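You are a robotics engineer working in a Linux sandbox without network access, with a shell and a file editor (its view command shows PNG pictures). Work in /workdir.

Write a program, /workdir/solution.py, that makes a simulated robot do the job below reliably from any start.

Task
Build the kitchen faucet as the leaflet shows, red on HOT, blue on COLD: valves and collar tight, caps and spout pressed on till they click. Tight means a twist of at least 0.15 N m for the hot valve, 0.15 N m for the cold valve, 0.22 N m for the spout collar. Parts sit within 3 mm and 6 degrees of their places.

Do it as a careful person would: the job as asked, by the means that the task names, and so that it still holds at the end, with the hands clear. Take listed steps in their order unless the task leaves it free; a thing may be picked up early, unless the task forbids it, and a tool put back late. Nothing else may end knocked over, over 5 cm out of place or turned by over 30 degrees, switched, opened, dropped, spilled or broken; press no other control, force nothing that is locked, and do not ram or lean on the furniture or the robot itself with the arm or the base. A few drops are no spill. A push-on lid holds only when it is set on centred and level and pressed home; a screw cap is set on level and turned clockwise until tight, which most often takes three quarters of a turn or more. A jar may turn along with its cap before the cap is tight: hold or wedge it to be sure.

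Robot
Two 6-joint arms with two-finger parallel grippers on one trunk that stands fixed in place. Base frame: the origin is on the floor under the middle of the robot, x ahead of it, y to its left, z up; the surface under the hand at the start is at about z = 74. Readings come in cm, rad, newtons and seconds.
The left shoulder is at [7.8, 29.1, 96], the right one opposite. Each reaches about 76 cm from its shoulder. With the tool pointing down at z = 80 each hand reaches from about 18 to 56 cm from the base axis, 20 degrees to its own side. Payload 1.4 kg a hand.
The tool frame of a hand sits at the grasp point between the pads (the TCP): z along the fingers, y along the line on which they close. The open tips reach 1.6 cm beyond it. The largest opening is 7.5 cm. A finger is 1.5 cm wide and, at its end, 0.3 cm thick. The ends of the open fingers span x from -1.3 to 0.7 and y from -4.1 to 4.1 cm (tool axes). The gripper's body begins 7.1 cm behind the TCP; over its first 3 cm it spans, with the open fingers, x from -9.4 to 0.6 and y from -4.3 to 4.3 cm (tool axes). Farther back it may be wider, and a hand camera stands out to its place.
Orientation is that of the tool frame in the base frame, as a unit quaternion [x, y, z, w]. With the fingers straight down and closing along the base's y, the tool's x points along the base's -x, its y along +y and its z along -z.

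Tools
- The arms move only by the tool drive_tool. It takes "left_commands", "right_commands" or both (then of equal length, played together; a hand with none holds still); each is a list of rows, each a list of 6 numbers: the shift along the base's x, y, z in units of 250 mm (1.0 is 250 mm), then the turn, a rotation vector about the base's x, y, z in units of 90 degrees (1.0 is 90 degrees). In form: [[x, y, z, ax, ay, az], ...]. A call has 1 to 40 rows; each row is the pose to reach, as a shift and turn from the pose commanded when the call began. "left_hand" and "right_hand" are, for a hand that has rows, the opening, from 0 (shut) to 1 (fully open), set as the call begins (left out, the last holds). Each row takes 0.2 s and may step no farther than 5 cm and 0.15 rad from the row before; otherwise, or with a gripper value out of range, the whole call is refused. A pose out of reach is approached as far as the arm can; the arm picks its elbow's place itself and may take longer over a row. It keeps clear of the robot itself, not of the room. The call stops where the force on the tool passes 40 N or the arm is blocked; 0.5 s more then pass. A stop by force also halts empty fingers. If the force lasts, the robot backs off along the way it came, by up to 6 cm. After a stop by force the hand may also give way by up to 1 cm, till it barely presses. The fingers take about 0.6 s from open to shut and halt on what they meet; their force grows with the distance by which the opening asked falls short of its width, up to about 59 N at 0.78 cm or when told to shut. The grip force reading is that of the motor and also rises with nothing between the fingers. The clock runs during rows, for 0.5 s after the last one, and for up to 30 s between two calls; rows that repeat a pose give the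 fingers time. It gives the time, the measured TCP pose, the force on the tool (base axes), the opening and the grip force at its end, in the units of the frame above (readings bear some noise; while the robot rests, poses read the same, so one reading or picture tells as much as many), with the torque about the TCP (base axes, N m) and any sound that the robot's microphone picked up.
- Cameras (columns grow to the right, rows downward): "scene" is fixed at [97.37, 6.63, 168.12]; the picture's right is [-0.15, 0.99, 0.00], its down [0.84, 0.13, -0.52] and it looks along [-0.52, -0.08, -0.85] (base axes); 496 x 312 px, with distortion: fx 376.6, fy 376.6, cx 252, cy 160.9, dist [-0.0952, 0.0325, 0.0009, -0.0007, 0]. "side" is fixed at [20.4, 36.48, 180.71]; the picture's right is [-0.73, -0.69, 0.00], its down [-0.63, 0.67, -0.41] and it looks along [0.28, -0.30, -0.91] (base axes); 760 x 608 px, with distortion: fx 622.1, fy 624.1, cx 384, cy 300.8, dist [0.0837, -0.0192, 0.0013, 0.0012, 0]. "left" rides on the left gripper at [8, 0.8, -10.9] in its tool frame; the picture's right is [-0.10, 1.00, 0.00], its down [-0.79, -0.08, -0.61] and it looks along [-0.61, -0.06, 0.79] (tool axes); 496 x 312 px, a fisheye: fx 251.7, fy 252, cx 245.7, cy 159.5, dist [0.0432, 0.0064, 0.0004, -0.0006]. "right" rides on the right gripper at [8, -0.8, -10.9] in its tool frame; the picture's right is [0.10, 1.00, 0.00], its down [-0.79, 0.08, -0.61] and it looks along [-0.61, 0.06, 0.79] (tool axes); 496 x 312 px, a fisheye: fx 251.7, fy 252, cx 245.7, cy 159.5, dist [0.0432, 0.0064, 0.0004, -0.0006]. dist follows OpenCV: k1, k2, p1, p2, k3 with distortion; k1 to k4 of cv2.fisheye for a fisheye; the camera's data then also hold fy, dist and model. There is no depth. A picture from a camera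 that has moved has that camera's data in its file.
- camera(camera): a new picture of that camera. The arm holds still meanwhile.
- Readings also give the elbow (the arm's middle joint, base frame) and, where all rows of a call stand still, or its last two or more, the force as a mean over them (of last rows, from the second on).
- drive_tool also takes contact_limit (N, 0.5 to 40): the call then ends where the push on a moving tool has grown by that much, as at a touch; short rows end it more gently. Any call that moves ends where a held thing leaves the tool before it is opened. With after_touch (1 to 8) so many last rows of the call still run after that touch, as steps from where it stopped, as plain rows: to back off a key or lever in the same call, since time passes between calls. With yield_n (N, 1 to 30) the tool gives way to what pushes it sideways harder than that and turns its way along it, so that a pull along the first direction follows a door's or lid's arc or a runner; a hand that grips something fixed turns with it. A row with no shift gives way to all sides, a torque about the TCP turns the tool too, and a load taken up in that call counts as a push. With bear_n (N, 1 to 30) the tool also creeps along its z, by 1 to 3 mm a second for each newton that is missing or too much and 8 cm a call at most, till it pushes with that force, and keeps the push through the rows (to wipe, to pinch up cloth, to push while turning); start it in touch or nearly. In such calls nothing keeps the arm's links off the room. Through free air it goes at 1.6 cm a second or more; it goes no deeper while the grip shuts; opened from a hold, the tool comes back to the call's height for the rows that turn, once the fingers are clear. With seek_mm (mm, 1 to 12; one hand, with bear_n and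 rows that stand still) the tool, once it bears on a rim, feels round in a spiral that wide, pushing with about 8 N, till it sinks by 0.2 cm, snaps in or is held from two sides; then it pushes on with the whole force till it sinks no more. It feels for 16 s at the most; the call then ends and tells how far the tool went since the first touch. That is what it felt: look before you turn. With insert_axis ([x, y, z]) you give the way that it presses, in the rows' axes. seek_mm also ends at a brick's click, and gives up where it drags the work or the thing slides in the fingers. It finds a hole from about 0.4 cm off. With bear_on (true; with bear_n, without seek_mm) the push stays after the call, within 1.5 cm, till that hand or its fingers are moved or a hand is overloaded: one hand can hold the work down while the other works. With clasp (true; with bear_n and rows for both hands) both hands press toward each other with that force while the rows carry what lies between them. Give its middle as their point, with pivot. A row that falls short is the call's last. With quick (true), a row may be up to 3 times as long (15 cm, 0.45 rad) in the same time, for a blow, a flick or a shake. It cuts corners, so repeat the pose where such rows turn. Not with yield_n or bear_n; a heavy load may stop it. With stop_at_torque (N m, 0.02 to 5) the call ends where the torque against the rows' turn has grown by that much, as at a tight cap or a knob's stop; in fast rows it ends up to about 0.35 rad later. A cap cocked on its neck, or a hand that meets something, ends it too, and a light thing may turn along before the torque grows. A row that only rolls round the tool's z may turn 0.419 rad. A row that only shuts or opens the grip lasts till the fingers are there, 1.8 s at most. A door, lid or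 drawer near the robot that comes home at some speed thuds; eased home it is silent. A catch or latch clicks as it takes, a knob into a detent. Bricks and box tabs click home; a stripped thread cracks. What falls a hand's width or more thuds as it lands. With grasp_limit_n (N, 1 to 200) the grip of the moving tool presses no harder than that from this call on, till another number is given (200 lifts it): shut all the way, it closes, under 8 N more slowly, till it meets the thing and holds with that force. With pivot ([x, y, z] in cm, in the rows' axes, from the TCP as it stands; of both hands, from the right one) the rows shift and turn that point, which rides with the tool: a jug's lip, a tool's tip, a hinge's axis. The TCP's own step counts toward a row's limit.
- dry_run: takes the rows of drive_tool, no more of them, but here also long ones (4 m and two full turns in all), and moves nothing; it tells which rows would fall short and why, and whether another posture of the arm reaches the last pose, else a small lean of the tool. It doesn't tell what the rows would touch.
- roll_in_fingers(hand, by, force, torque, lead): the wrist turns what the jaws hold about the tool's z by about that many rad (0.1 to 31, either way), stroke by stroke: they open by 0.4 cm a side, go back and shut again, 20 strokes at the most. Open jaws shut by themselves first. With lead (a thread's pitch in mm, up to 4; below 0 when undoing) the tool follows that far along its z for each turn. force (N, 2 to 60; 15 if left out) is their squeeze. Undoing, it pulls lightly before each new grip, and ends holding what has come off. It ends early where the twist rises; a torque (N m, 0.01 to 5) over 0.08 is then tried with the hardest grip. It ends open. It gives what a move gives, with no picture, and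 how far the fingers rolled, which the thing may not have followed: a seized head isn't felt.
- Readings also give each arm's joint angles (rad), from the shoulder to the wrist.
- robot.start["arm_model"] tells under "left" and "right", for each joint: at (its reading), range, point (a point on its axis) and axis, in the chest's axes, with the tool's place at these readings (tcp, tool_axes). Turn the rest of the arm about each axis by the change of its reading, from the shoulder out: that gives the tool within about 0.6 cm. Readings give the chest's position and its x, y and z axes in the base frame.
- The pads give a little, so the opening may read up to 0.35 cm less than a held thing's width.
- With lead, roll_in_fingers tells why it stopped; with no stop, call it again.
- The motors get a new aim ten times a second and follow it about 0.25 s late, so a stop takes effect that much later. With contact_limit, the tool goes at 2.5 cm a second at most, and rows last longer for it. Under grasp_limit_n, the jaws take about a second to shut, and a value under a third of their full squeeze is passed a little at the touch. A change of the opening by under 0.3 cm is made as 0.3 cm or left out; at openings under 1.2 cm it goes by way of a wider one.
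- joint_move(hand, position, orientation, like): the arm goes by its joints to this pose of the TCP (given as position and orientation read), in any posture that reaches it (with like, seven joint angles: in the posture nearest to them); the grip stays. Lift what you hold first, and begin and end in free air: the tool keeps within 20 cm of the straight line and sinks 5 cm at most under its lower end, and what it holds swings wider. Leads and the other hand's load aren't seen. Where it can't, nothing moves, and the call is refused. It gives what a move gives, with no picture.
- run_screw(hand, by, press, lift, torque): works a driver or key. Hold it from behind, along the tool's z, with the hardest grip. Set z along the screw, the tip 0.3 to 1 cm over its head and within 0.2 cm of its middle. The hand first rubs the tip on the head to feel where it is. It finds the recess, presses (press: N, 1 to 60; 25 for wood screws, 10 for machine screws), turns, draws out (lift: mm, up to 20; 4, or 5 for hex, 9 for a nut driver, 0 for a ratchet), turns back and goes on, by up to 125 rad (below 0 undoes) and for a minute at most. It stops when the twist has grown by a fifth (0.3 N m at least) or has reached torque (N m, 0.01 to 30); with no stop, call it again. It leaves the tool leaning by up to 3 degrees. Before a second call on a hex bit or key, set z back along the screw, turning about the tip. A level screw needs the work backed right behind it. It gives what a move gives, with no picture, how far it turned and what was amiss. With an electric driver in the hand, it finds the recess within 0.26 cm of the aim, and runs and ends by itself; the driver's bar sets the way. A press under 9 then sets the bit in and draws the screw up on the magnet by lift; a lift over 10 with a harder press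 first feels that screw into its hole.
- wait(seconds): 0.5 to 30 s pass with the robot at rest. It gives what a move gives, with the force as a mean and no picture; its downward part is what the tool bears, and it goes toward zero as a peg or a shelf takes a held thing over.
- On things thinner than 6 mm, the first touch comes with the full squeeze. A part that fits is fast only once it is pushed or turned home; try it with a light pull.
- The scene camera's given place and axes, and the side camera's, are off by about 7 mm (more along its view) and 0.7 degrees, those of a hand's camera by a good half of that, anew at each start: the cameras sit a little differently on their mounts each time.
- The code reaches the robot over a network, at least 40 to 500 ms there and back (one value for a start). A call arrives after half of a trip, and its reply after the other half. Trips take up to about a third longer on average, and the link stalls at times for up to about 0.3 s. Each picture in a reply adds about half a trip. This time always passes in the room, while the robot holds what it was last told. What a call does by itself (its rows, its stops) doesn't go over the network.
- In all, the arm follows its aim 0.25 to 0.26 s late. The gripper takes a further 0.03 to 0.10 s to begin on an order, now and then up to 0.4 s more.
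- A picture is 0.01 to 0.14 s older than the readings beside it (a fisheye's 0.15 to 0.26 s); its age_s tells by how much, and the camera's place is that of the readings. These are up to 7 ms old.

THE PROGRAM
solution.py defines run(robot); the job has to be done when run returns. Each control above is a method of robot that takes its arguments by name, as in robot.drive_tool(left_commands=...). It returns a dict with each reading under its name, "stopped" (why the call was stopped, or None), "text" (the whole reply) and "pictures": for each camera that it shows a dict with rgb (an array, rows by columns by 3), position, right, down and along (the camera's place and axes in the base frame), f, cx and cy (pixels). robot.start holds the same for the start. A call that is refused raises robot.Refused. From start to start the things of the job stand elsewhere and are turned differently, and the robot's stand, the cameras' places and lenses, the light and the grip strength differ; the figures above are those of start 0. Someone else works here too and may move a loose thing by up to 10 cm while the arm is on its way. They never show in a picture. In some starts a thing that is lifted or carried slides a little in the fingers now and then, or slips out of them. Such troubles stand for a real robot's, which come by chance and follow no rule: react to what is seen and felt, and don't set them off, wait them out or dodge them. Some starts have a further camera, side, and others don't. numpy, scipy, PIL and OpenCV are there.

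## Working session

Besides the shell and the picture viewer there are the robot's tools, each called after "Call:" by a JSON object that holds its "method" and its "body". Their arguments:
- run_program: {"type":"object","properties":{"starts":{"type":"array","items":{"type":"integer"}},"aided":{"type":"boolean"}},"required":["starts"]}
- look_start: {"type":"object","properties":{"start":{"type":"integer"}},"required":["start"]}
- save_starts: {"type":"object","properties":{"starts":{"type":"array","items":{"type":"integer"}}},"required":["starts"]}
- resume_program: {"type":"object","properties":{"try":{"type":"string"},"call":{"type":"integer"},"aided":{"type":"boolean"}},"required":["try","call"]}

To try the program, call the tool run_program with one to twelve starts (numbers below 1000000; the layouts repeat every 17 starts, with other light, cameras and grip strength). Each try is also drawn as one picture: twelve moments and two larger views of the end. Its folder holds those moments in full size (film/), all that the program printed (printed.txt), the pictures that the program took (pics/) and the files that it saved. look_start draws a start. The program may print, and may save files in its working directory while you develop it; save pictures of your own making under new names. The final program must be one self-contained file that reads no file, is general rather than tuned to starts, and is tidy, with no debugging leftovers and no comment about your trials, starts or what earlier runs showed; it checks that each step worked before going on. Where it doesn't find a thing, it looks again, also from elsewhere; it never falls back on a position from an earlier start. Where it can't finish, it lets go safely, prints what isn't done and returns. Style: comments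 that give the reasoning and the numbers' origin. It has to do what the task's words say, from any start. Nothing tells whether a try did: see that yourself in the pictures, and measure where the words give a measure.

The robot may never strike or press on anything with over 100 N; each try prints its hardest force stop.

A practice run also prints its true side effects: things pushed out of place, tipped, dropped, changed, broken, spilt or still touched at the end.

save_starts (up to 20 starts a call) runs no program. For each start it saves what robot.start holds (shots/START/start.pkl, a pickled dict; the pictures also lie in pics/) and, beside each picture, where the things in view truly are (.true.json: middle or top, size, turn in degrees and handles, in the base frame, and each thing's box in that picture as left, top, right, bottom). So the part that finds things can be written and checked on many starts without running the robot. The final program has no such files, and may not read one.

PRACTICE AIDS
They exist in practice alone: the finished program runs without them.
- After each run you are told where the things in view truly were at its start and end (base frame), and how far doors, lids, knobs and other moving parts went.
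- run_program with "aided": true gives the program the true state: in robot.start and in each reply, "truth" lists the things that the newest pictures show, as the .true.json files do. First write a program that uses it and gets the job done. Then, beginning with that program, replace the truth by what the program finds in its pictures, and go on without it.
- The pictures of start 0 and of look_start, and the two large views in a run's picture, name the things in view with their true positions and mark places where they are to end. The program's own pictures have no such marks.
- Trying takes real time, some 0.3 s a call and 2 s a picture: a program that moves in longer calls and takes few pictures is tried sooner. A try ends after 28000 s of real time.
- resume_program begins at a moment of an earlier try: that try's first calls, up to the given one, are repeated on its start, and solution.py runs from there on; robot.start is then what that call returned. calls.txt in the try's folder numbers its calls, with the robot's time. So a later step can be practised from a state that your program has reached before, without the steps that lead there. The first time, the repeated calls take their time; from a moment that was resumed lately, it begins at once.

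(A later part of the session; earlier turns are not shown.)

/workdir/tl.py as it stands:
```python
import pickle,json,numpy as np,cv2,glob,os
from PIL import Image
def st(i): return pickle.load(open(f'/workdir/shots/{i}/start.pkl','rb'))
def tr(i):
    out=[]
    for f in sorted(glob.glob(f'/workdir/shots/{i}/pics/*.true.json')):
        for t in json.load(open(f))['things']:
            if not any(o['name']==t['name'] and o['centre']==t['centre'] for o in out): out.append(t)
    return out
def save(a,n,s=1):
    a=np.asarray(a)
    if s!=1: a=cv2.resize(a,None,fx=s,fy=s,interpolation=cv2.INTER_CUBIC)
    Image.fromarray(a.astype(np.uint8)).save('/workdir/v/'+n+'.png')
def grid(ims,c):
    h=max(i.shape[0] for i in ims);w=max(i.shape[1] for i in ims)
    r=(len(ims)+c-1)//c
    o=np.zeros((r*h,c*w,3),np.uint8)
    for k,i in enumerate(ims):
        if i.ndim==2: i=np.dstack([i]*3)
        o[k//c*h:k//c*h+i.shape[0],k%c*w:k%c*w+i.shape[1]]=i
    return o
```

View /workdir/v/leaf.png

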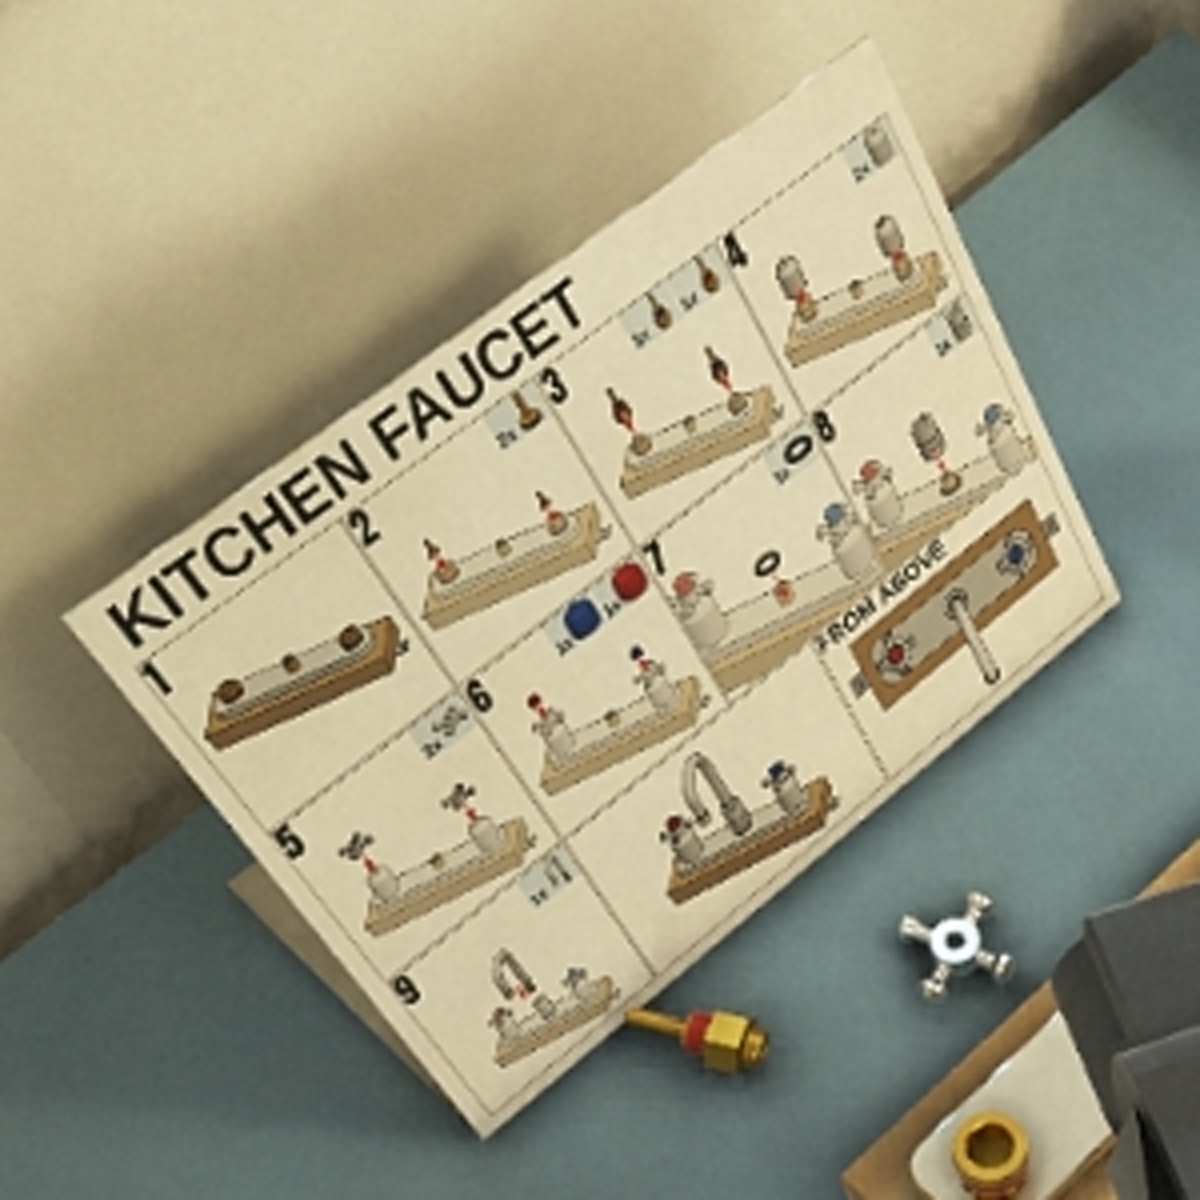

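View /workdir/v/sc.png

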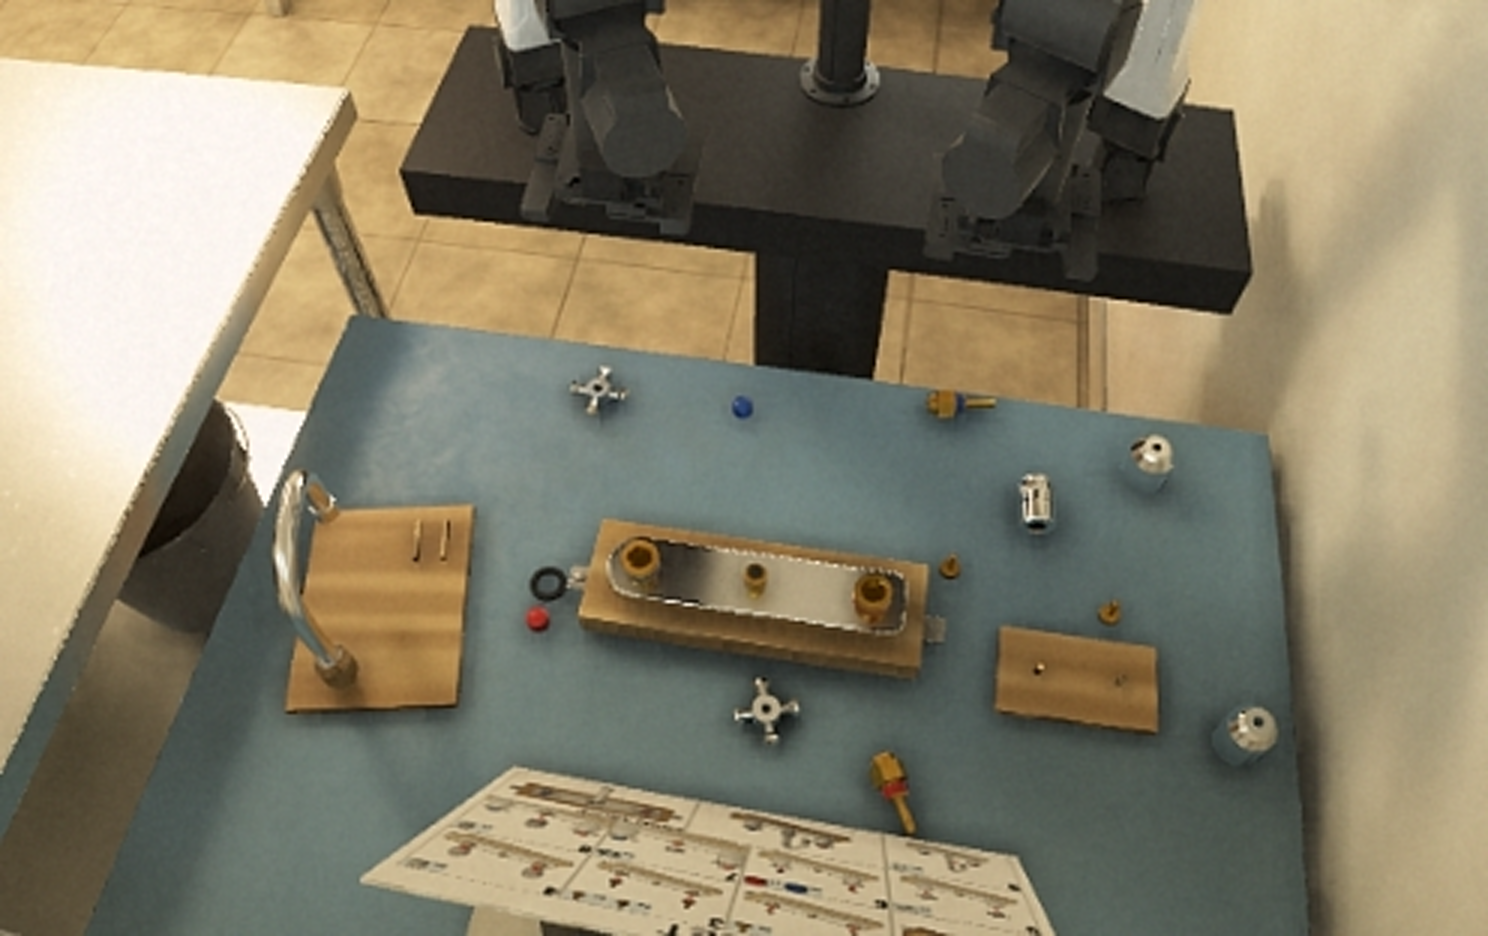

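View /workdir/v/g1.png

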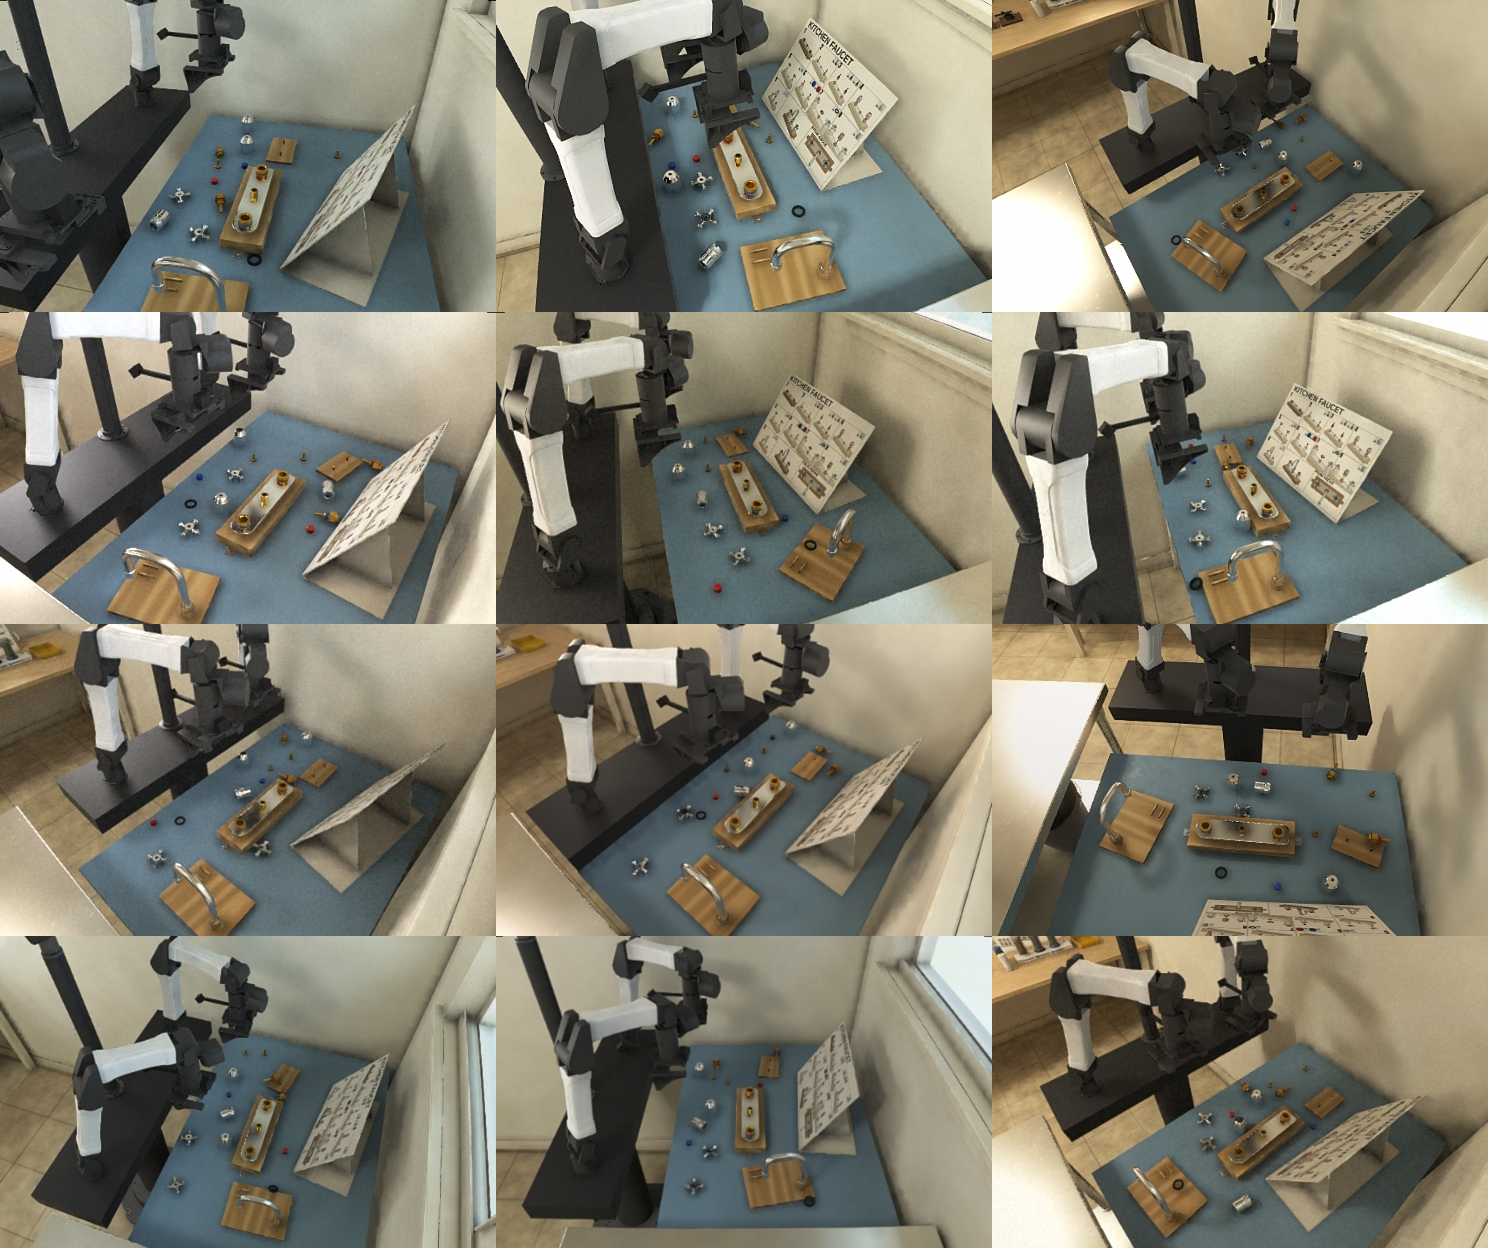

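```bash
cd /workdir; python3 -c "
from tl import *
from collections import defaultdict
D=defaultdict(list)
for i in range(17):
    for t in tr(i): D[t['name']].append((i,t))
for n,l in D.items():
    print(n, l[0][1]['size'], set(k for _,t in l for k in t))
    for i,t in l: print('   ',i,t['centre'],t['yaw'],t['tilt'],t['foot_top_z'], t['size'] if t['size']!=l[0][1]['size'] else '')
"
```

```text
jumper washer [1.9, 1.9, 2.8] {'size', 'yaw', 'tilt', 'centre', 'foot_top_z', 'box', 'name'}
    0 [47.2, 17.1, 75.4] 38.0 0 [74.0, 76.8] 
    0 [49.6, 31.9, 75.4] 157.0 0 [74.0, 76.8] 
    1 [34.0, 16.5, 75.4] -165.0 0 [74.0, 76.8] 
    1 [68.9, 29.7, 75.4] -19.0 0 [74.0, 76.8] 
    2 [32.2, 22.0, 75.4] -146.0 0 [74.0, 76.8] 
    2 [50.6, 3.6, 75.4] -127.0 0 [74.0, 76.8] 
    3 [31.3, 25.9, 75.4] 54.0 0 [74.0, 76.8] 
    3 [30.1, 1.4, 75.4] 74.0 0 [74.0, 76.8] 
    4 [42.2, 32.3, 75.4] -42.0 0 [74.0, 76.8] 
    4 [29.0, 23.8, 75.4] 175.0 0 [74.0, 76.8] 
    5 [44.8, 12.0, 75.4] 30.0 0 [74.0, 76.8] 
    5 [47.6, 30.0, 75.4] -95.0 0 [74.0, 76.8] 
    6 [57.0, 44.5, 75.4] 66.0 0 [74.0, 76.8] 
    6 [42.5, 17.6, 75.4] 160.0 0 [74.0, 76.8] 
    7 [33.4, 24.8, 75.4] 8.0 0 [74.0, 76.8] 
    7 [31.8, 14.6, 75.4] -60.0 0 [74.0, 76.8] 
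    8 [18.7, 13.6, 75.4] -109.0 0 [74.0, 76.8] 
    8 [23.4, 30.3, 75.4] -149.0 0 [74.0, 76.8] 
    9 [50.8, 26.3, 75.4] 63.0 0 [74.0, 76.8] 
    9 [35.9, 44.5, 75.4] -3.0 0 [74.0, 76.8] 
    10 [32.0, 41.0, 75.4] -57.0 0 [74.0, 76.8] 
    10 [39.6, 43.2, 75.4] 109.0 0 [74.0, 76.8] 
    11 [44.9, 21.3, 75.4] -151.0 0 [74.0, 76.8] 
    11 [38.8, 24.4, 75.4] -149.0 0 [74.0, 76.8] 
    12 [37.3, 24.4, 75.4] 73.0 0 [74.0, 76.8] 
    12 [40.1, 41.8, 75.4] 43.0 0 [74.0, 76.8] 
    13 [59.0, 13.8, 75.4] -20.0 0 [74.0, 76.8] 
    13 [42.1, 25.9, 75.4] 132.0 0 [74.0, 76.8] 
    14 [33.4, 29.2, 75.4] 166.0 0 [74.0, 76.8] 
    14 [53.9, 4.5, 75.4] -143.0 0 [74.0, 76.8] 
    15 [57.2, 33.9, 75.4] -25.0 0 [74.0, 76.8] 
    15 [24.4, 27.7, 75.4] 70.0 0 [74.0, 76.8] 
    16 [63.0, 21.3, 75.4] 58.0 0 [74.0, 76.8] 
    16 [43.5, 29.5, 75.4] 111.0 0 [74.0, 76.8] 
valve shroud [4.2, 4.2, 5.2] {'size', 'yaw', 'tilt', 'centre', 'foot_top_z', 'box', 'name'}
    0 [60.0, 43.0, 76.6] -166.0 0 [74.0, 79.2] 
    0 [33.9, 35.2, 76.6] 42.0 0 [74.0, 79.2] 
    1 [40.5, 27.2, 76.6] -21.0 0 [74.0, 79.2] 
    1 [37.7, 40.7, 76.6] 148.0 0 [74.0, 79.2] 
    2 [26.3, 26.6, 76.6] -107.0 0 [74.0, 79.2] 
    2 [20.5, -4.6, 76.6] -111.0 0 [74.0, 79.2] 
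    3 [55.0, 32.6, 76.6] 117.0 0 [74.0, 79.2] 
    3 [34.6, 12.1, 76.6] 67.0 0 [74.0, 79.2] 
    4 [20.2, 29.6, 76.6] -154.0 0 [74.0, 79.2] 
    4 [33.4, 0.0, 76.6] -96.0 0 [74.0, 79.2] 
    5 [34.8, 10.8, 76.6] -51.0 0 [74.0, 79.2] 
    5 [40.4, 24.1, 76.6] 156.0 0 [74.0, 79.2] 
    6 [35.1, 39.2, 76.6] 4.0 0 [74.0, 79.2] 
    6 [46.4, -4.2, 76.6] -47.0 0 [74.0, 79.2] 
    7 [22.2, 10.2, 76.6] 2.0 0 [74.0, 79.2] 
    7 [32.8, 36.4, 76.6] 98.0 0 [74.0, 79.2] 
    8 [24.8, 47.0, 76.6] 26.0 0 [74.0, 79.2] 
    8 [25.1, 18.7, 76.6] 65.0 0 [74.0, 79.2] 
    9 [65.5, 29.7, 76.6] 126.0 0 [74.0, 79.2] 
    9 [36.1, 0.7, 76.6] -171.0 0 [74.0, 79.2] 
    10 [31.6, 26.7, 76.6] 129.0 0 [74.0, 79.2] 
    10 [38.7, -2.0, 76.6] 15.0 0 [74.0, 79.2] 
    11 [33.2, 27.0, 76.6] -96.0 0 [74.0, 79.2] 
    11 [39.2, 4.6, 76.6] -147.0 0 [74.0, 79.2] 
    12 [39.2, 15.4, 76.6] 154.0 0 [74.0, 79.2] 
    12 [44.4, 2.9, 76.6] 134.0 0 [74.0, 79.2] 
    13 [35.8, 22.9, 76.6] -103.0 0 [74.0, 79.2] 
    13 [37.9, 36.8, 76.6] -150.0 0 [74.0, 79.2] 
    14 [32.6, 20.8, 76.6] 109.0 0 [74.0, 79.2] 
    14 [24.5, 29.7, 76.6] 96.0 0 [74.0, 79.2] 
    15 [37.0, 34.2, 76.6] 122.0 0 [74.0, 79.2] 
    15 [32.8, 23.4, 76.6] 2.0 0 [74.0, 79.2] 
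    16 [39.8, 21.9, 76.6] -68.0 0 [74.0, 79.2] 
    16 [41.1, 37.3, 76.6] 41.0 0 [74.0, 79.2] 
cross handle [6.0, 6.0, 1.6] {'size', 'yaw', 'tilt', 'centre', 'foot_top_z', 'box', 'name'}
    0 [33.1, -19.2, 74.8] -92.0 0 [74.0, 75.6] 
    0 [63.7, 2.5, 74.8] -162.0 0 [74.0, 75.6] 
    1 [37.8, -12.5, 74.8] -20.0 0 [74.0, 75.6] 
    1 [28.1, 0.1, 74.8] -65.0 0 [74.0, 75.6] 
    2 [28.0, -5.8, 74.8] -90.0 0 [74.0, 75.6] 
    2 [26.3, -17.6, 74.8] 41.0 0 [74.0, 75.6] 
    3 [24.3, -9.7, 74.8] -111.0 0 [74.0, 75.6] 
    3 [21.6, 1.7, 74.8] 96.0 0 [74.0, 75.6] 
    4 [30.8, -10.5, 74.8] 91.0 0 [74.0, 75.6] 
    4 [28.7, 13.7, 74.8] 176.0 0 [74.0, 75.6] 
    5 [40.2, -16.6, 74.8] -163.0 0 [74.0, 75.6] 
    5 [44.6, -27.6, 74.8] 50.0 0 [74.0, 75.6] 
    6 [36.5, 7.5, 74.8] -141.0 0 [74.0, 75.6] 
    6 [33.3, -5.7, 74.8] 163.0 0 [74.0, 75.6] 
    7 [51.5, -15.0, 74.8] -171.0 0 [74.0, 75.6] 
    7 [31.6, -36.7, 74.8] 120.0 0 [74.0, 75.6] 
    8 [25.3, -31.0, 74.8] -173.0 0 [74.0, 75.6] 
    8 [21.3, -9.8, 74.8] -75.0 0 [74.0, 75.6] 
    9 [45.7, 4.2, 74.8] -41.0 0 [74.0, 75.6] 
    9 [40.1, -9.1, 74.8] 46.0 0 [74.0, 75.6] 
    10 [25.6, -4.5, 74.8] 21.0 0 [74.0, 75.6] 
    10 [28.7, -22.4, 74.8] -145.0 0 [74.0, 75.6] 
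    11 [40.1, -14.9, 74.8] 51.0 0 [74.0, 75.6] 
    11 [36.1, -28.9, 74.8] 1.0 0 [74.0, 75.6] 
    12 [33.7, -3.9, 74.8] -87.0 0 [74.0, 75.6] 
    12 [42.5, -9.3, 74.8] 22.0 0 [74.0, 75.6] 
    13 [45.0, 6.2, 74.8] -171.0 0 [74.0, 75.6] 
    13 [41.6, -16.5, 74.8] 32.0 0 [74.0, 75.6] 
    14 [32.3, 3.9, 74.8] -94.0 0 [74.0, 75.6] 
    14 [28.4, -27.7, 74.8] -130.0 0 [74.0, 75.6] 
    15 [55.8, -7.2, 74.8] -117.0 0 [74.0, 75.6] 
    15 [23.8, -10.5, 74.8] 73.0 0 [74.0, 75.6] 
    16 [41.3, -6.4, 74.8] 2.0 0 [74.0, 75.6] 
    16 [33.6, -15.6, 74.8] -58.0 0 [74.0, 75.6] 
spout seal [3.4, 3.4, 0.5] {'size', 'yaw', 'tilt', 'centre', 'foot_top_z', 'box', 'name'}
    0 [54.6, -19.0, 74.2] -76.0 0 [74.0, 74.5] 
    1 [52.1, -17.0, 74.2] 128.0 0 [74.0, 74.5] 
    2 [48.7, -22.4, 74.2] 147.0 0 [74.0, 74.5] 
    3 [38.1, -37.6, 74.2] 96.0 0 [74.0, 74.5] 
    4 [25.0, -2.7, 74.2] -153.0 0 [74.0, 74.5] 
    5 [63.6, -29.9, 75.2] -98.0 0 [75.0, 75.5] 
    6 [28.7, -19.2, 74.8] 45.0 20 [73.7, 75.9] 
    7 [25.3, -23.2, 74.2] 2.0 0 [74.0, 74.5] 
    8 [25.7, -7.0, 74.2] -61.0 0 [74.0, 74.5] 
    9 [64.6, 0.2, 74.2] 58.0 0 [74.0, 74.5] 
    10 [59.3, -13.6, 75.0] -171.0 27 [73.9, 76.0] 
    11 [70.9, -34.3, 74.9] 156.0 22 [73.7, 76.0] 
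    12 [48.1, -24.4, 75.2] 166.0 0 [75.0, 75.5] 
    13 [42.4, 0.5, 74.2] -100.0 0 [74.0, 74.5] 
    14 [23.2, 2.8, 74.2] -90.0 0 [74.0, 74.5] 
    15 [28.2, -21.1, 74.2] 28.0 0 [74.0, 74.5] 
    16 [32.7, -2.6, 74.2] -7.0 0 [74.0, 74.5] 
hot valve [2.6, 3.0, 6.7] {'size', 'yaw', 'tilt', 'centre', 'foot_top_z', 'box', 'name'}
    0 [69.2, 14.2, 75.3] 27.0 90 [74.0, 76.6] 
    1 [39.9, -1.2, 75.3] -71.0 90 [74.0, 76.6] 
    2 [18.4, 14.5, 75.3] -132.0 90 [74.0, 76.6] 
    3 [23.2, 32.3, 75.3] -88.0 90 [74.0, 76.6] 
    4 [61.9, 40.0, 75.3] 169.0 90 [74.0, 76.6] 
    5 [61.5, 32.2, 75.3] 141.0 90 [74.0, 76.6] 
    6 [64.9, 36.6, 75.3] -123.0 90 [74.0, 76.6] 
    7 [39.6, 13.6, 75.3] -172.0 90 [74.0, 76.6] 
    8 [49.5, 36.1, 75.3] -97.0 90 [74.0, 76.6] 
    9 [51.8, 44.4, 76.3] 130.0 90 [75.0, 77.6] 
    10 [46.2, 29.7, 76.3] -145.0 90 [75.0, 77.6] 
    11 [39.8, 32.0, 75.3] -80.0 90 [74.0, 76.6] 
    12 [42.8, 25.8, 75.3] 89.0 90 [74.0, 76.6] 
    13 [63.4, -7.5, 75.3] -25.0 90 [74.0, 76.6] 
    14 [53.5, 16.0, 75.3] -26.0 90 [74.0, 76.6] 
    15 [59.0, 28.7, 75.3] -180.0 90 [74.0, 76.6] 
    16 [54.5, 45.5, 75.3] 36.0 90 [74.0, 76.6] 
hot index cap [2.0, 2.0, 1.5] {'size', 'yaw', 'tilt', 'centre', 'foot_top_z', 'box', 'name'}
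    0 [58.4, -18.9, 74.8] 150.0 0 [74.0, 75.5] 
    1 [35.3, 8.7, 74.8] -102.0 0 [74.0, 75.5] 
    2 [28.4, 2.9, 74.8] -91.0 0 [74.0, 75.5] 
    3 [52.9, 2.0, 74.8] -111.0 0 [74.0, 75.5] 
    4 [56.9, 5.2, 74.8] -58.0 0 [74.0, 75.5] 
    5 [37.0, -34.8, 74.8] 173.0 0 [74.0, 75.5] 
    6 [43.1, 44.1, 74.8] 73.0 0 [74.0, 75.5] 
    7 [19.8, -29.2, 74.8] -9.0 0 [74.0, 75.5] 
    8 [24.4, 1.5, 74.8] 110.0 0 [74.0, 75.5] 
    9 [30.7, 10.0, 74.8] 178.0 0 [74.0, 75.5] 
    10 [59.4, 1.2, 74.8] -168.0 0 [74.0, 75.5] 
    11 [57.6, 20.1, 74.8] -42.0 0 [74.0, 75.5] 
    12 [38.4, 4.3, 74.8] 133.0 0 [74.0, 75.5] 
    13 [38.6, -28.0, 74.8] -129.0 0 [74.0, 75.5] 
    14 [47.9, -20.2, 74.8] 135.0 0 [74.0, 75.5] 
    15 [28.9, 0.1, 74.8] 162.0 0 [74.0, 75.5] 
    16 [67.2, -10.7, 74.8] 96.0 0 [74.0, 75.5] 
cold valve [2.6, 3.0, 6.7] {'size', 'yaw', 'tilt', 'centre', 'foot_top_z', 'box', 'name'}
    0 [29.1, 17.0, 75.3] 100.0 90 [74.0, 76.6] 
    1 [32.4, 23.8, 75.3] 109.0 90 [74.0, 76.6] 
    2 [47.8, 12.0, 75.3] -61.0 90 [74.0, 76.6] 
    3 [18.9, 23.2, 75.3] -172.0 90 [74.0, 76.6] 
    4 [58.5, 11.2, 75.3] -167.0 90 [74.0, 76.6] 
    5 [29.5, 29.7, 75.3] -44.0 90 [74.0, 76.6] 
    6 [51.7, 25.9, 75.4] -115.0 88 [74.0, 76.8] 
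    7 [24.5, 33.4, 75.3] 115.0 90 [74.0, 76.6] 
    8 [42.0, 44.6, 75.3] 12.0 90 [74.0, 76.6] 
    9 [28.9, 32.4, 75.3] 156.0 90 [74.0, 76.6] 
    10 [52.7, 24.6, 75.4] -101.0 88 [74.0, 76.8] 
    11 [65.6, 39.5, 75.4] 83.0 89 [74.0, 76.7] 
    12 [31.1, 16.5, 75.3] 171.0 90 [74.0, 76.6] 
    13 [28.1, 21.9, 75.3] -171.0 90 [74.0, 76.6] 
    14 [24.4, 15.5, 75.3] 162.0 90 [74.0, 76.6] 
    15 [48.0, 23.0, 76.3] -26.0 90 [75.0, 77.6] 
    16 [29.0, 20.0, 75.3] -94.0 90 [74.0, 76.6] 
cold index cap [2.0, 2.0, 1.5] {'size', 'yaw', 'tilt', 'centre', 'foot_top_z', 'box', 'name'}
    0 [32.6, -4.6, 74.8] 77.0 0 [74.0, 75.5] 
    1 [41.8, 18.1, 74.8] 132.0 0 [74.0, 75.5] 
    2 [21.4, 2.5, 74.8] 34.0 0 [74.0, 75.5] 
    3 [55.4, -3.6, 74.8] 75.0 0 [74.0, 75.5] 
    4 [20.2, 7.6, 74.8] -137.0 0 [74.0, 75.5] 
    5 [61.2, -17.9, 74.8] -141.0 0 [74.0, 75.5] 
    6 [41.4, 32.8, 74.8] 35.0 0 [74.0, 75.5] 
    7 [33.6, 7.2, 74.8] -135.0 0 [74.0, 75.5] 
    8 [21.1, 39.2, 74.8] -131.0 0 [74.0, 75.5] 
    9 [67.1, 15.9, 74.8] 175.0 0 [74.0, 75.5] 
    10 [32.5, 18.1, 74.8] -171.0 0 [74.0, 75.5] 
    11 [32.6, -10.9, 74.8] -58.0 0 [74.0, 75.5] 
    12 [60.7, 22.4, 74.8] -74.0 0 [74.0, 75.5] 
    13 [37.2, 10.1, 74.8] 95.0 0 [74.0, 75.5] 
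    14 [34.1, -7.2, 74.8] 60.0 0 [74.0, 75.5] 
    15 [34.4, -13.1, 74.8] 2.0 0 [74.0, 75.5] 
    16 [39.1, 1.7, 74.8] 163.0 0 [74.0, 75.5] 
spout collar [3.4, 3.4, 4.8] {'size', 'yaw', 'tilt', 'centre', 'foot_top_z', 'box', 'name'}
    0 [40.0, 24.6, 75.7] -15.0 90 [74.0, 77.4] 
    1 [27.0, -11.0, 75.7] 59.0 90 [74.0, 77.4] 
    2 [24.7, -28.2, 75.7] -165.0 90 [74.0, 77.4] 
    3 [24.8, 11.1, 75.7] -111.0 90 [74.0, 77.4] 
    4 [55.1, 20.5, 75.7] -83.0 90 [74.0, 77.4] 
    5 [39.6, -4.1, 75.7] -118.0 90 [74.0, 77.4] 
    6 [34.5, 27.1, 75.7] -7.0 90 [74.0, 77.4] 
    7 [33.0, -2.5, 75.7] 41.0 90 [74.0, 77.4] 
    8 [30.3, 8.2, 75.7] -168.0 90 [74.0, 77.4] 
    9 [37.1, 9.8, 75.7] -113.0 90 [74.0, 77.4] 
    10 [35.2, 9.2, 75.7] -156.0 90 [74.0, 77.4] 
    11 [35.6, -3.0, 75.7] 130.0 90 [74.0, 77.4] 
    12 [65.0, -13.9, 75.7] -117.0 90 [74.0, 77.4] 
    13 [44.0, 14.1, 75.7] 41.0 90 [74.0, 77.4] 
    14 [21.6, 8.8, 75.7] 173.0 90 [74.0, 77.4] 
    15 [27.9, 13.9, 75.7] 33.0 90 [74.0, 77.4] 
    16 [39.6, 14.5, 75.7] -124.0 90 [74.0, 77.4] 
swan neck spout [2.2, 13.2, 17.1] {'size', 'yaw', 'tilt', 'centre', 'foot_top_z', 'box', 'name'}
    0 [60.7, -36.0, 83.5] -78.0 1 [74.8, 92.2] 
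    1 [44.0, -35.0, 83.5] -87.0 1 [74.8, 92.2] 
    2 [41.6, -39.0, 83.5] -95.0 1 [74.8, 92.2] 
    3 [50.4, -33.5, 83.5] -69.0 1 [74.8, 92.2] 
    4 [39.9, -31.2, 83.5] -75.0 1 [74.8, 92.2] 
    5 [67.7, -36.5, 83.5] -54.0 1 [74.8, 92.2] 
    6 [40.9, -26.7, 83.5] -89.0 1 [74.8, 92.2] 
    7 [51.5, -39.1, 83.5] -90.0 1 [74.8, 92.2] 
    8 [47.4, -27.2, 83.5] -91.0 1 [74.8, 92.2] 
    9 [52.7, -29.6, 83.5] -105.0 1 [74.8, 92.2] 
    10 [57.6, -24.9, 83.5] -86.0 1 [74.8, 92.2] 
    11 [63.1, -30.1, 83.5] -80.0 1 [74.8, 92.2] 
    12 [49.3, -31.5, 83.5] -86.0 1 [74.8, 92.2] 
    13 [58.5, -41.1, 83.5] -105.0 1 [74.8, 92.2] 
    14 [46.8, -36.5, 83.5] -104.0 1 [74.8, 92.2] 
    15 [54.4, -32.5, 83.5] -90.0 1 [74.8, 92.2] 
    16 [56.9, -29.4, 83.5] -72.0 1 [74.8, 92.2] 
valve board [14.0, 8.0, 2.4] {'size', 'yaw', 'tilt', 'centre', 'foot_top_z', 'box', 'name'}
    0 [56.5, 29.0, 75.2] -90.0 0 [74.0, 76.4] 
    1 [51.5, 29.0, 75.2] -90.0 0 [74.0, 76.4] 
    2 [41.5, 24.0, 75.2] -90.0 0 [74.0, 76.4] 
    3 [46.5, 24.0, 75.2] -90.0 0 [74.0, 76.4] 
    4 [53.6, 34.4, 75.2] -105.0 0 [74.0, 76.4] 
    5 [56.5, 24.2, 75.2] -83.0 0 [74.0, 76.4] 
    6 [54.8, 33.2, 75.2] -96.0 0 [74.0, 76.4] 
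    7 [46.5, 24.0, 75.2] -90.0 0 [74.0, 76.4] 
    8 [41.5, 34.0, 75.2] -90.0 0 [74.0, 76.4] 
    9 [53.9, 38.6, 75.2] -110.0 0 [74.0, 76.4] 
    10 [50.7, 32.5, 75.2] -101.0 0 [74.0, 76.4] 
    12 [56.5, 34.0, 75.2] -90.0 0 [74.0, 76.4] 
    13 [56.5, 24.0, 75.2] -90.0 0 [74.0, 76.4] 
    14 [46.5, 29.0, 75.2] -90.0 0 [74.0, 76.4] 
    15 [45.5, 29.1, 75.2] -90.0 0 [74.0, 76.4] 
    16 [56.5, 34.0, 75.2] -90.0 0 [74.0, 76.4] 
spout board [15.0, 20.0, 3.2] {'size', 'yaw', 'tilt', 'centre', 'foot_top_z', 'box', 'name'}
    0 [59.2, -33.2, 75.6] -78.0 0 [74.0, 77.2] 
    1 [43.0, -32.0, 75.6] -87.0 0 [74.0, 77.2] 
    2 [41.0, -36.0, 75.6] -95.0 0 [74.0, 77.2] 
    3 [48.5, -31.0, 75.6] -69.0 0 [74.0, 77.2] 
    4 [38.3, -28.5, 75.6] -75.0 0 [74.0, 77.2] 
    6 [40.0, -23.7, 75.6] -89.0 0 [74.0, 77.2] 
    7 [50.7, -36.1, 75.6] -90.0 0 [74.0, 77.2] 
    8 [46.6, -24.2, 75.6] -91.0 0 [74.0, 77.2] 
    9 [52.7, -26.5, 75.6] -105.0 0 [74.0, 77.2] 
    10 [56.6, -22.0, 75.6] -86.0 0 [74.0, 77.2] 
    12 [48.2, -28.6, 75.6] -86.0 0 [74.0, 77.2] 
    14 [46.7, -33.4, 75.6] -104.0 0 [74.0, 77.2] 
    15 [53.5, -29.5, 75.6] -90.0 0 [74.0, 77.2] 
    16 [55.2, -26.8, 75.6] -72.0 0 [74.0, 77.2] 
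faucet leaflet [42.0, 19.3, 26.5] {'size', 'yaw', 'tilt', 'centre', 'foot_top_z', 'box', 'name'}
    2 [65.6, 2.7, 87.3] -88.0 0 [74.0, 100.5] 
    8 [65.2, 18.0, 87.3] -93.0 0 [74.0, 100.5] 
    14 [71.6, 13.2, 87.3] -87.0 0 [74.0, 100.5] 
```

```bash
cd /workdir; python3 -c "
from tl import *
save(grid([st(i)['pictures']['side']['rgb'] for i in range(1,5)],2),'g1')
save(grid([st(i)['pictures']['side']['rgb'] for i in range(5,9)],2),'g2')
for i in range(17):
    d=st(i);print(i,d['pictures']['side']['position'],d['pictures']['side']['f'],d['pictures']['scene']['f'],d['pictures']['left']['f'],d['left_position'],d['right_position'])
"
```

```text
0 [ 20.4   36.48 180.71] 622.1 376.6 251.7 [29.31, 15.97, 100.42] [30.5, -14.05, 100.44]
1 [-24.82 -56.5  186.67] 802.7 390.1 251.7 [28.6, 17.48, 100.41] [26.84, -44.84, 100.23]
2 [ -15.64 -145.16  150.67] 802.7 355.4 251.7 [26.03, 8.58, 100.39] [29.8, -14.98, 100.41]
3 [ 10.61 -14.14 181.35] 586.4 272.3 251.7 [26.25, 7.82, 100.4] [30.37, -13.89, 100.44]
4 [ -7.33 -77.07 118.9 ] 739.5 389.0 251.7 [28.51, 17.35, 100.37] [26.6, -6.06, 100.47]
5 [ 78.97  11.63 217.48] 802.7 342.9 251.7 [29.7, 15.46, 100.4] [25.71, -9.34, 100.39]
6 [ 62.42  16.82 180.6 ] 722.2 331.4 251.7 [27.67, 18.79, 102.45] [26.55, -6.88, 100.41]
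7 [ -1.83 -10.36 180.3 ] 660.4 313.4 251.7 [25.7, 8.87, 100.47] [30.11, -14.35, 100.39]
8 [  7.01 -18.22 178.35] 667.0 303.7 251.7 [29.99, 25.67, 100.4] [26.75, -5.49, 100.44]
9 [ 12.8   27.02 214.03] 772.8 336.5 251.7 [31.19, 24.41, 100.39] [27.33, -2.09, 100.42]
10 [  6.99  16.44 215.52] 802.7 383.5 251.7 [30.09, 25.48, 100.42] [26.98, -4.94, 100.42]
11 [ -5.44 -11.96 215.29] 802.7 390.1 251.7 [29.38, 15.89, 103.13] [26.25, -7.95, 100.41]
12 [  5.71   8.41 213.73] 802.7 290.6 251.7 [28.54, 17.49, 100.41] [26.48, -6.67, 100.43]
13 [ -9.46 -27.83 212.3 ] 802.7 386.1 251.7 [30.8, 12.95, 100.42] [25.98, -8.79, 100.38]
14 [  2.31 -24.58 213.61] 802.7 383.2 251.7 [30.75, 13.32, 100.39] [26.29, -6.91, 100.46]
15 [ 66.97  10.74 175.9 ] 669.2 376.7 251.7 [29.84, 14.87, 100.42] [25.99, -8.61, 100.44]
16 [ 17.76  16.73 185.25] 663.2 390.1 251.7 [28.33, 17.86, 100.39] [28.27, -42.67, 100.22]
```

View /workdir/v/g1.png

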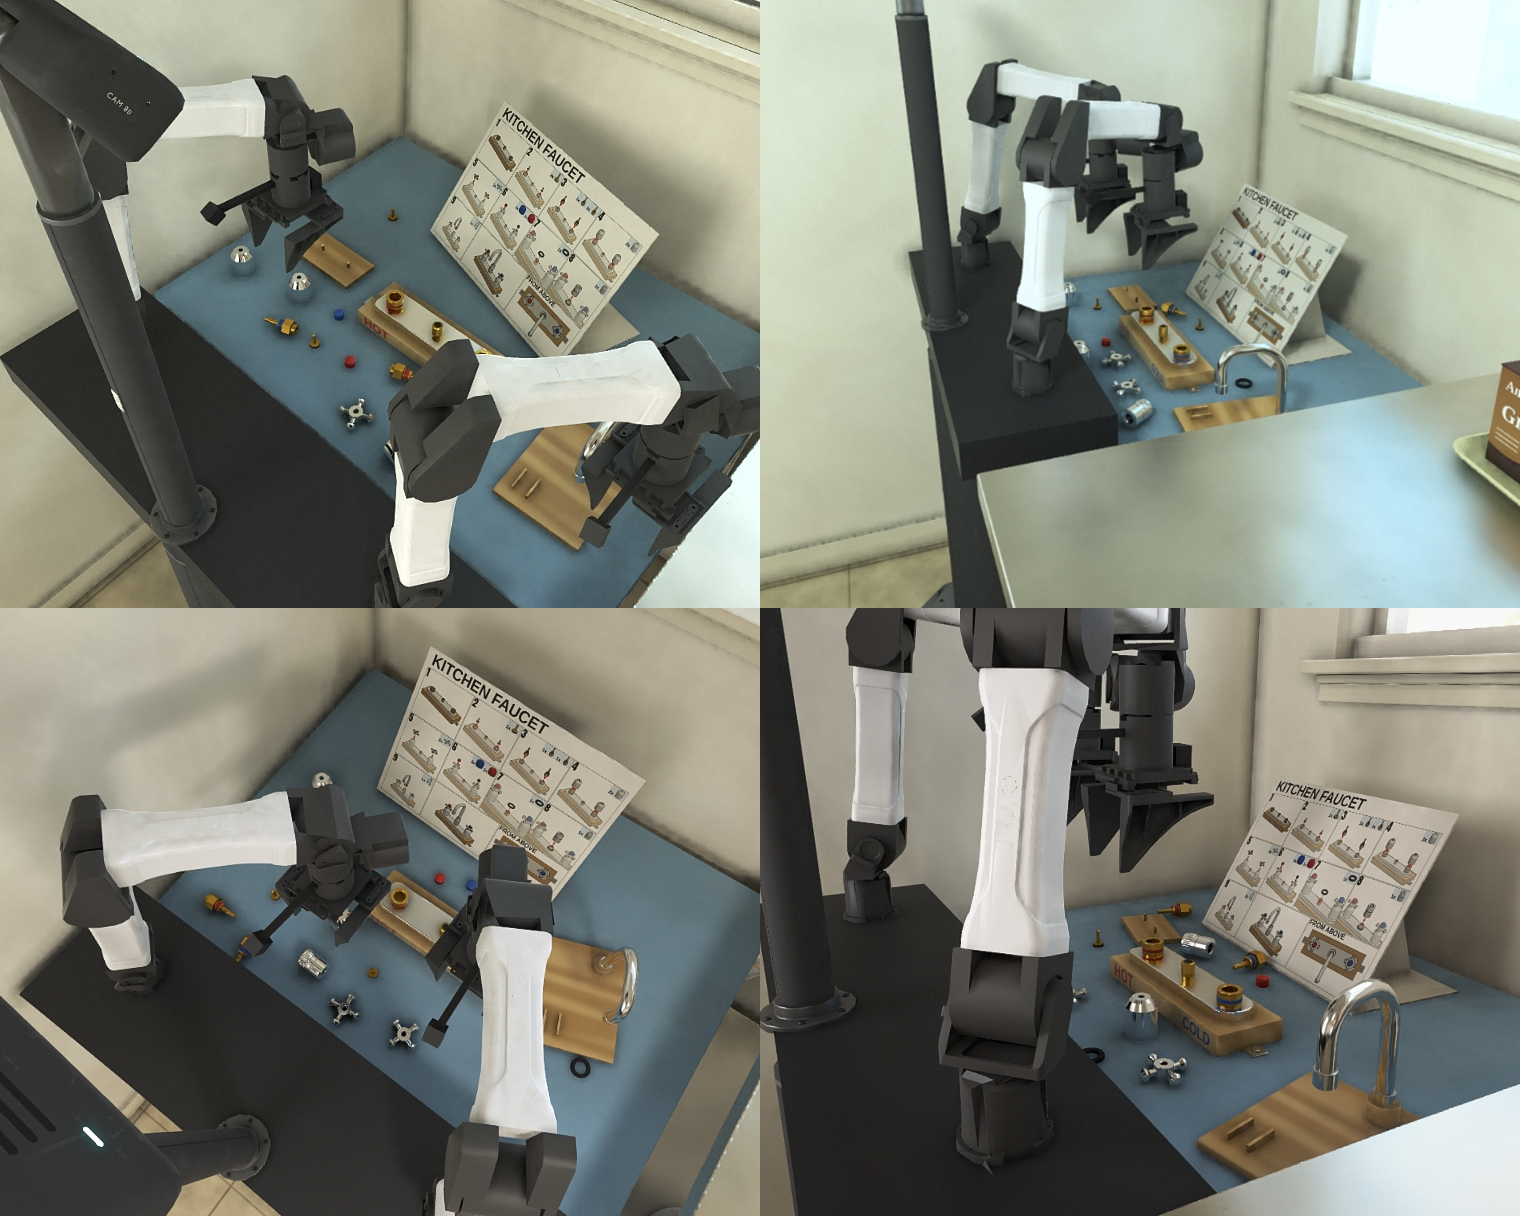

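Call:
{"method": "look_start", "body": {"start": 4}}

```text
clock: 0.0
left_position: [28.51, 17.35, 100.37]
left_orientation: [0.003, 1.0, -0.005, 0.001]
left_force: [0.6, -0.3, 0.9]
left_ft_torque: [0.0, -0.01, 0.0]
left_gripper_width: 7.49
left_grasp_force: 0.0
left_joint angles: [0.436, 0.093, 0.0, 1.632, 1.41, 1.562, 0.431]
left_elbow: [10.03, 28.08, 122.31]
right_position: [26.6, -6.06, 100.47]
right_orientation: [-0.002, 1.0, 0.003, -0.001]
right_force: [0.1, -0.1, 0.3]
right_ft_torque: [0.0, -0.02, 0.01]
right_gripper_width: 7.49
right_grasp_force: 0.0
right_joint angles: [0.761, 0.288, 0.0, 1.396, 1.454, 1.566, 0.757]
right_elbow: [12.9, -23.4, 121.3]
chest position: [-0.01, 0.01, 96.0]
chest axes: [[1.0, -0.0002, 0.0], [0.0002, 1.0, 0.0], [0.0, 0.0, 1.0]]
pictures: runs/002_start4/pics/000_scene.png, runs/002_start4/pics/000_right.png, runs/002_start4/pics/000_left.png, runs/002_start4/pics/000_side.png
```

```bash
cd /workdir; cat > solution.py <<'E'
import time, numpy as np, os, sys
def run(robot):
    print([m for m in dir(robot) if not m.startswith('_')])
    print(os.getcwd())
    print(robot.start.get('truth'))
    t=time.time()
    r=robot.drive_tool(left_commands=[[0,0,-0.1,0,0,0],[0,0,-0.2,0,0,0]])
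    print(time.time()-t, list(r), list(r['pictures'])); print(r['text'])
    t=time.time()
    r=robot.camera(camera='left')
    print(time.time()-t, list(r), list(r['pictures'])); print(r['text'])
    t=time.time()
    r=robot.dry_run(left_commands=[[1.6,0,-0.5,0,0,0]])
    print(time.time()-t, list(r)); print(r['text'])
    r=robot.wait(seconds=0.5)
    print(time.time()-t, list(r)); print(r['text'])
    r=robot.drive_tool(left_commands=[[0,0,0,0,0,0]],left_hand=0)
    print(r['text'])
    r=robot.camera(camera='left')
    print(r.get('truth'))
E
```

```text
(no output)
```

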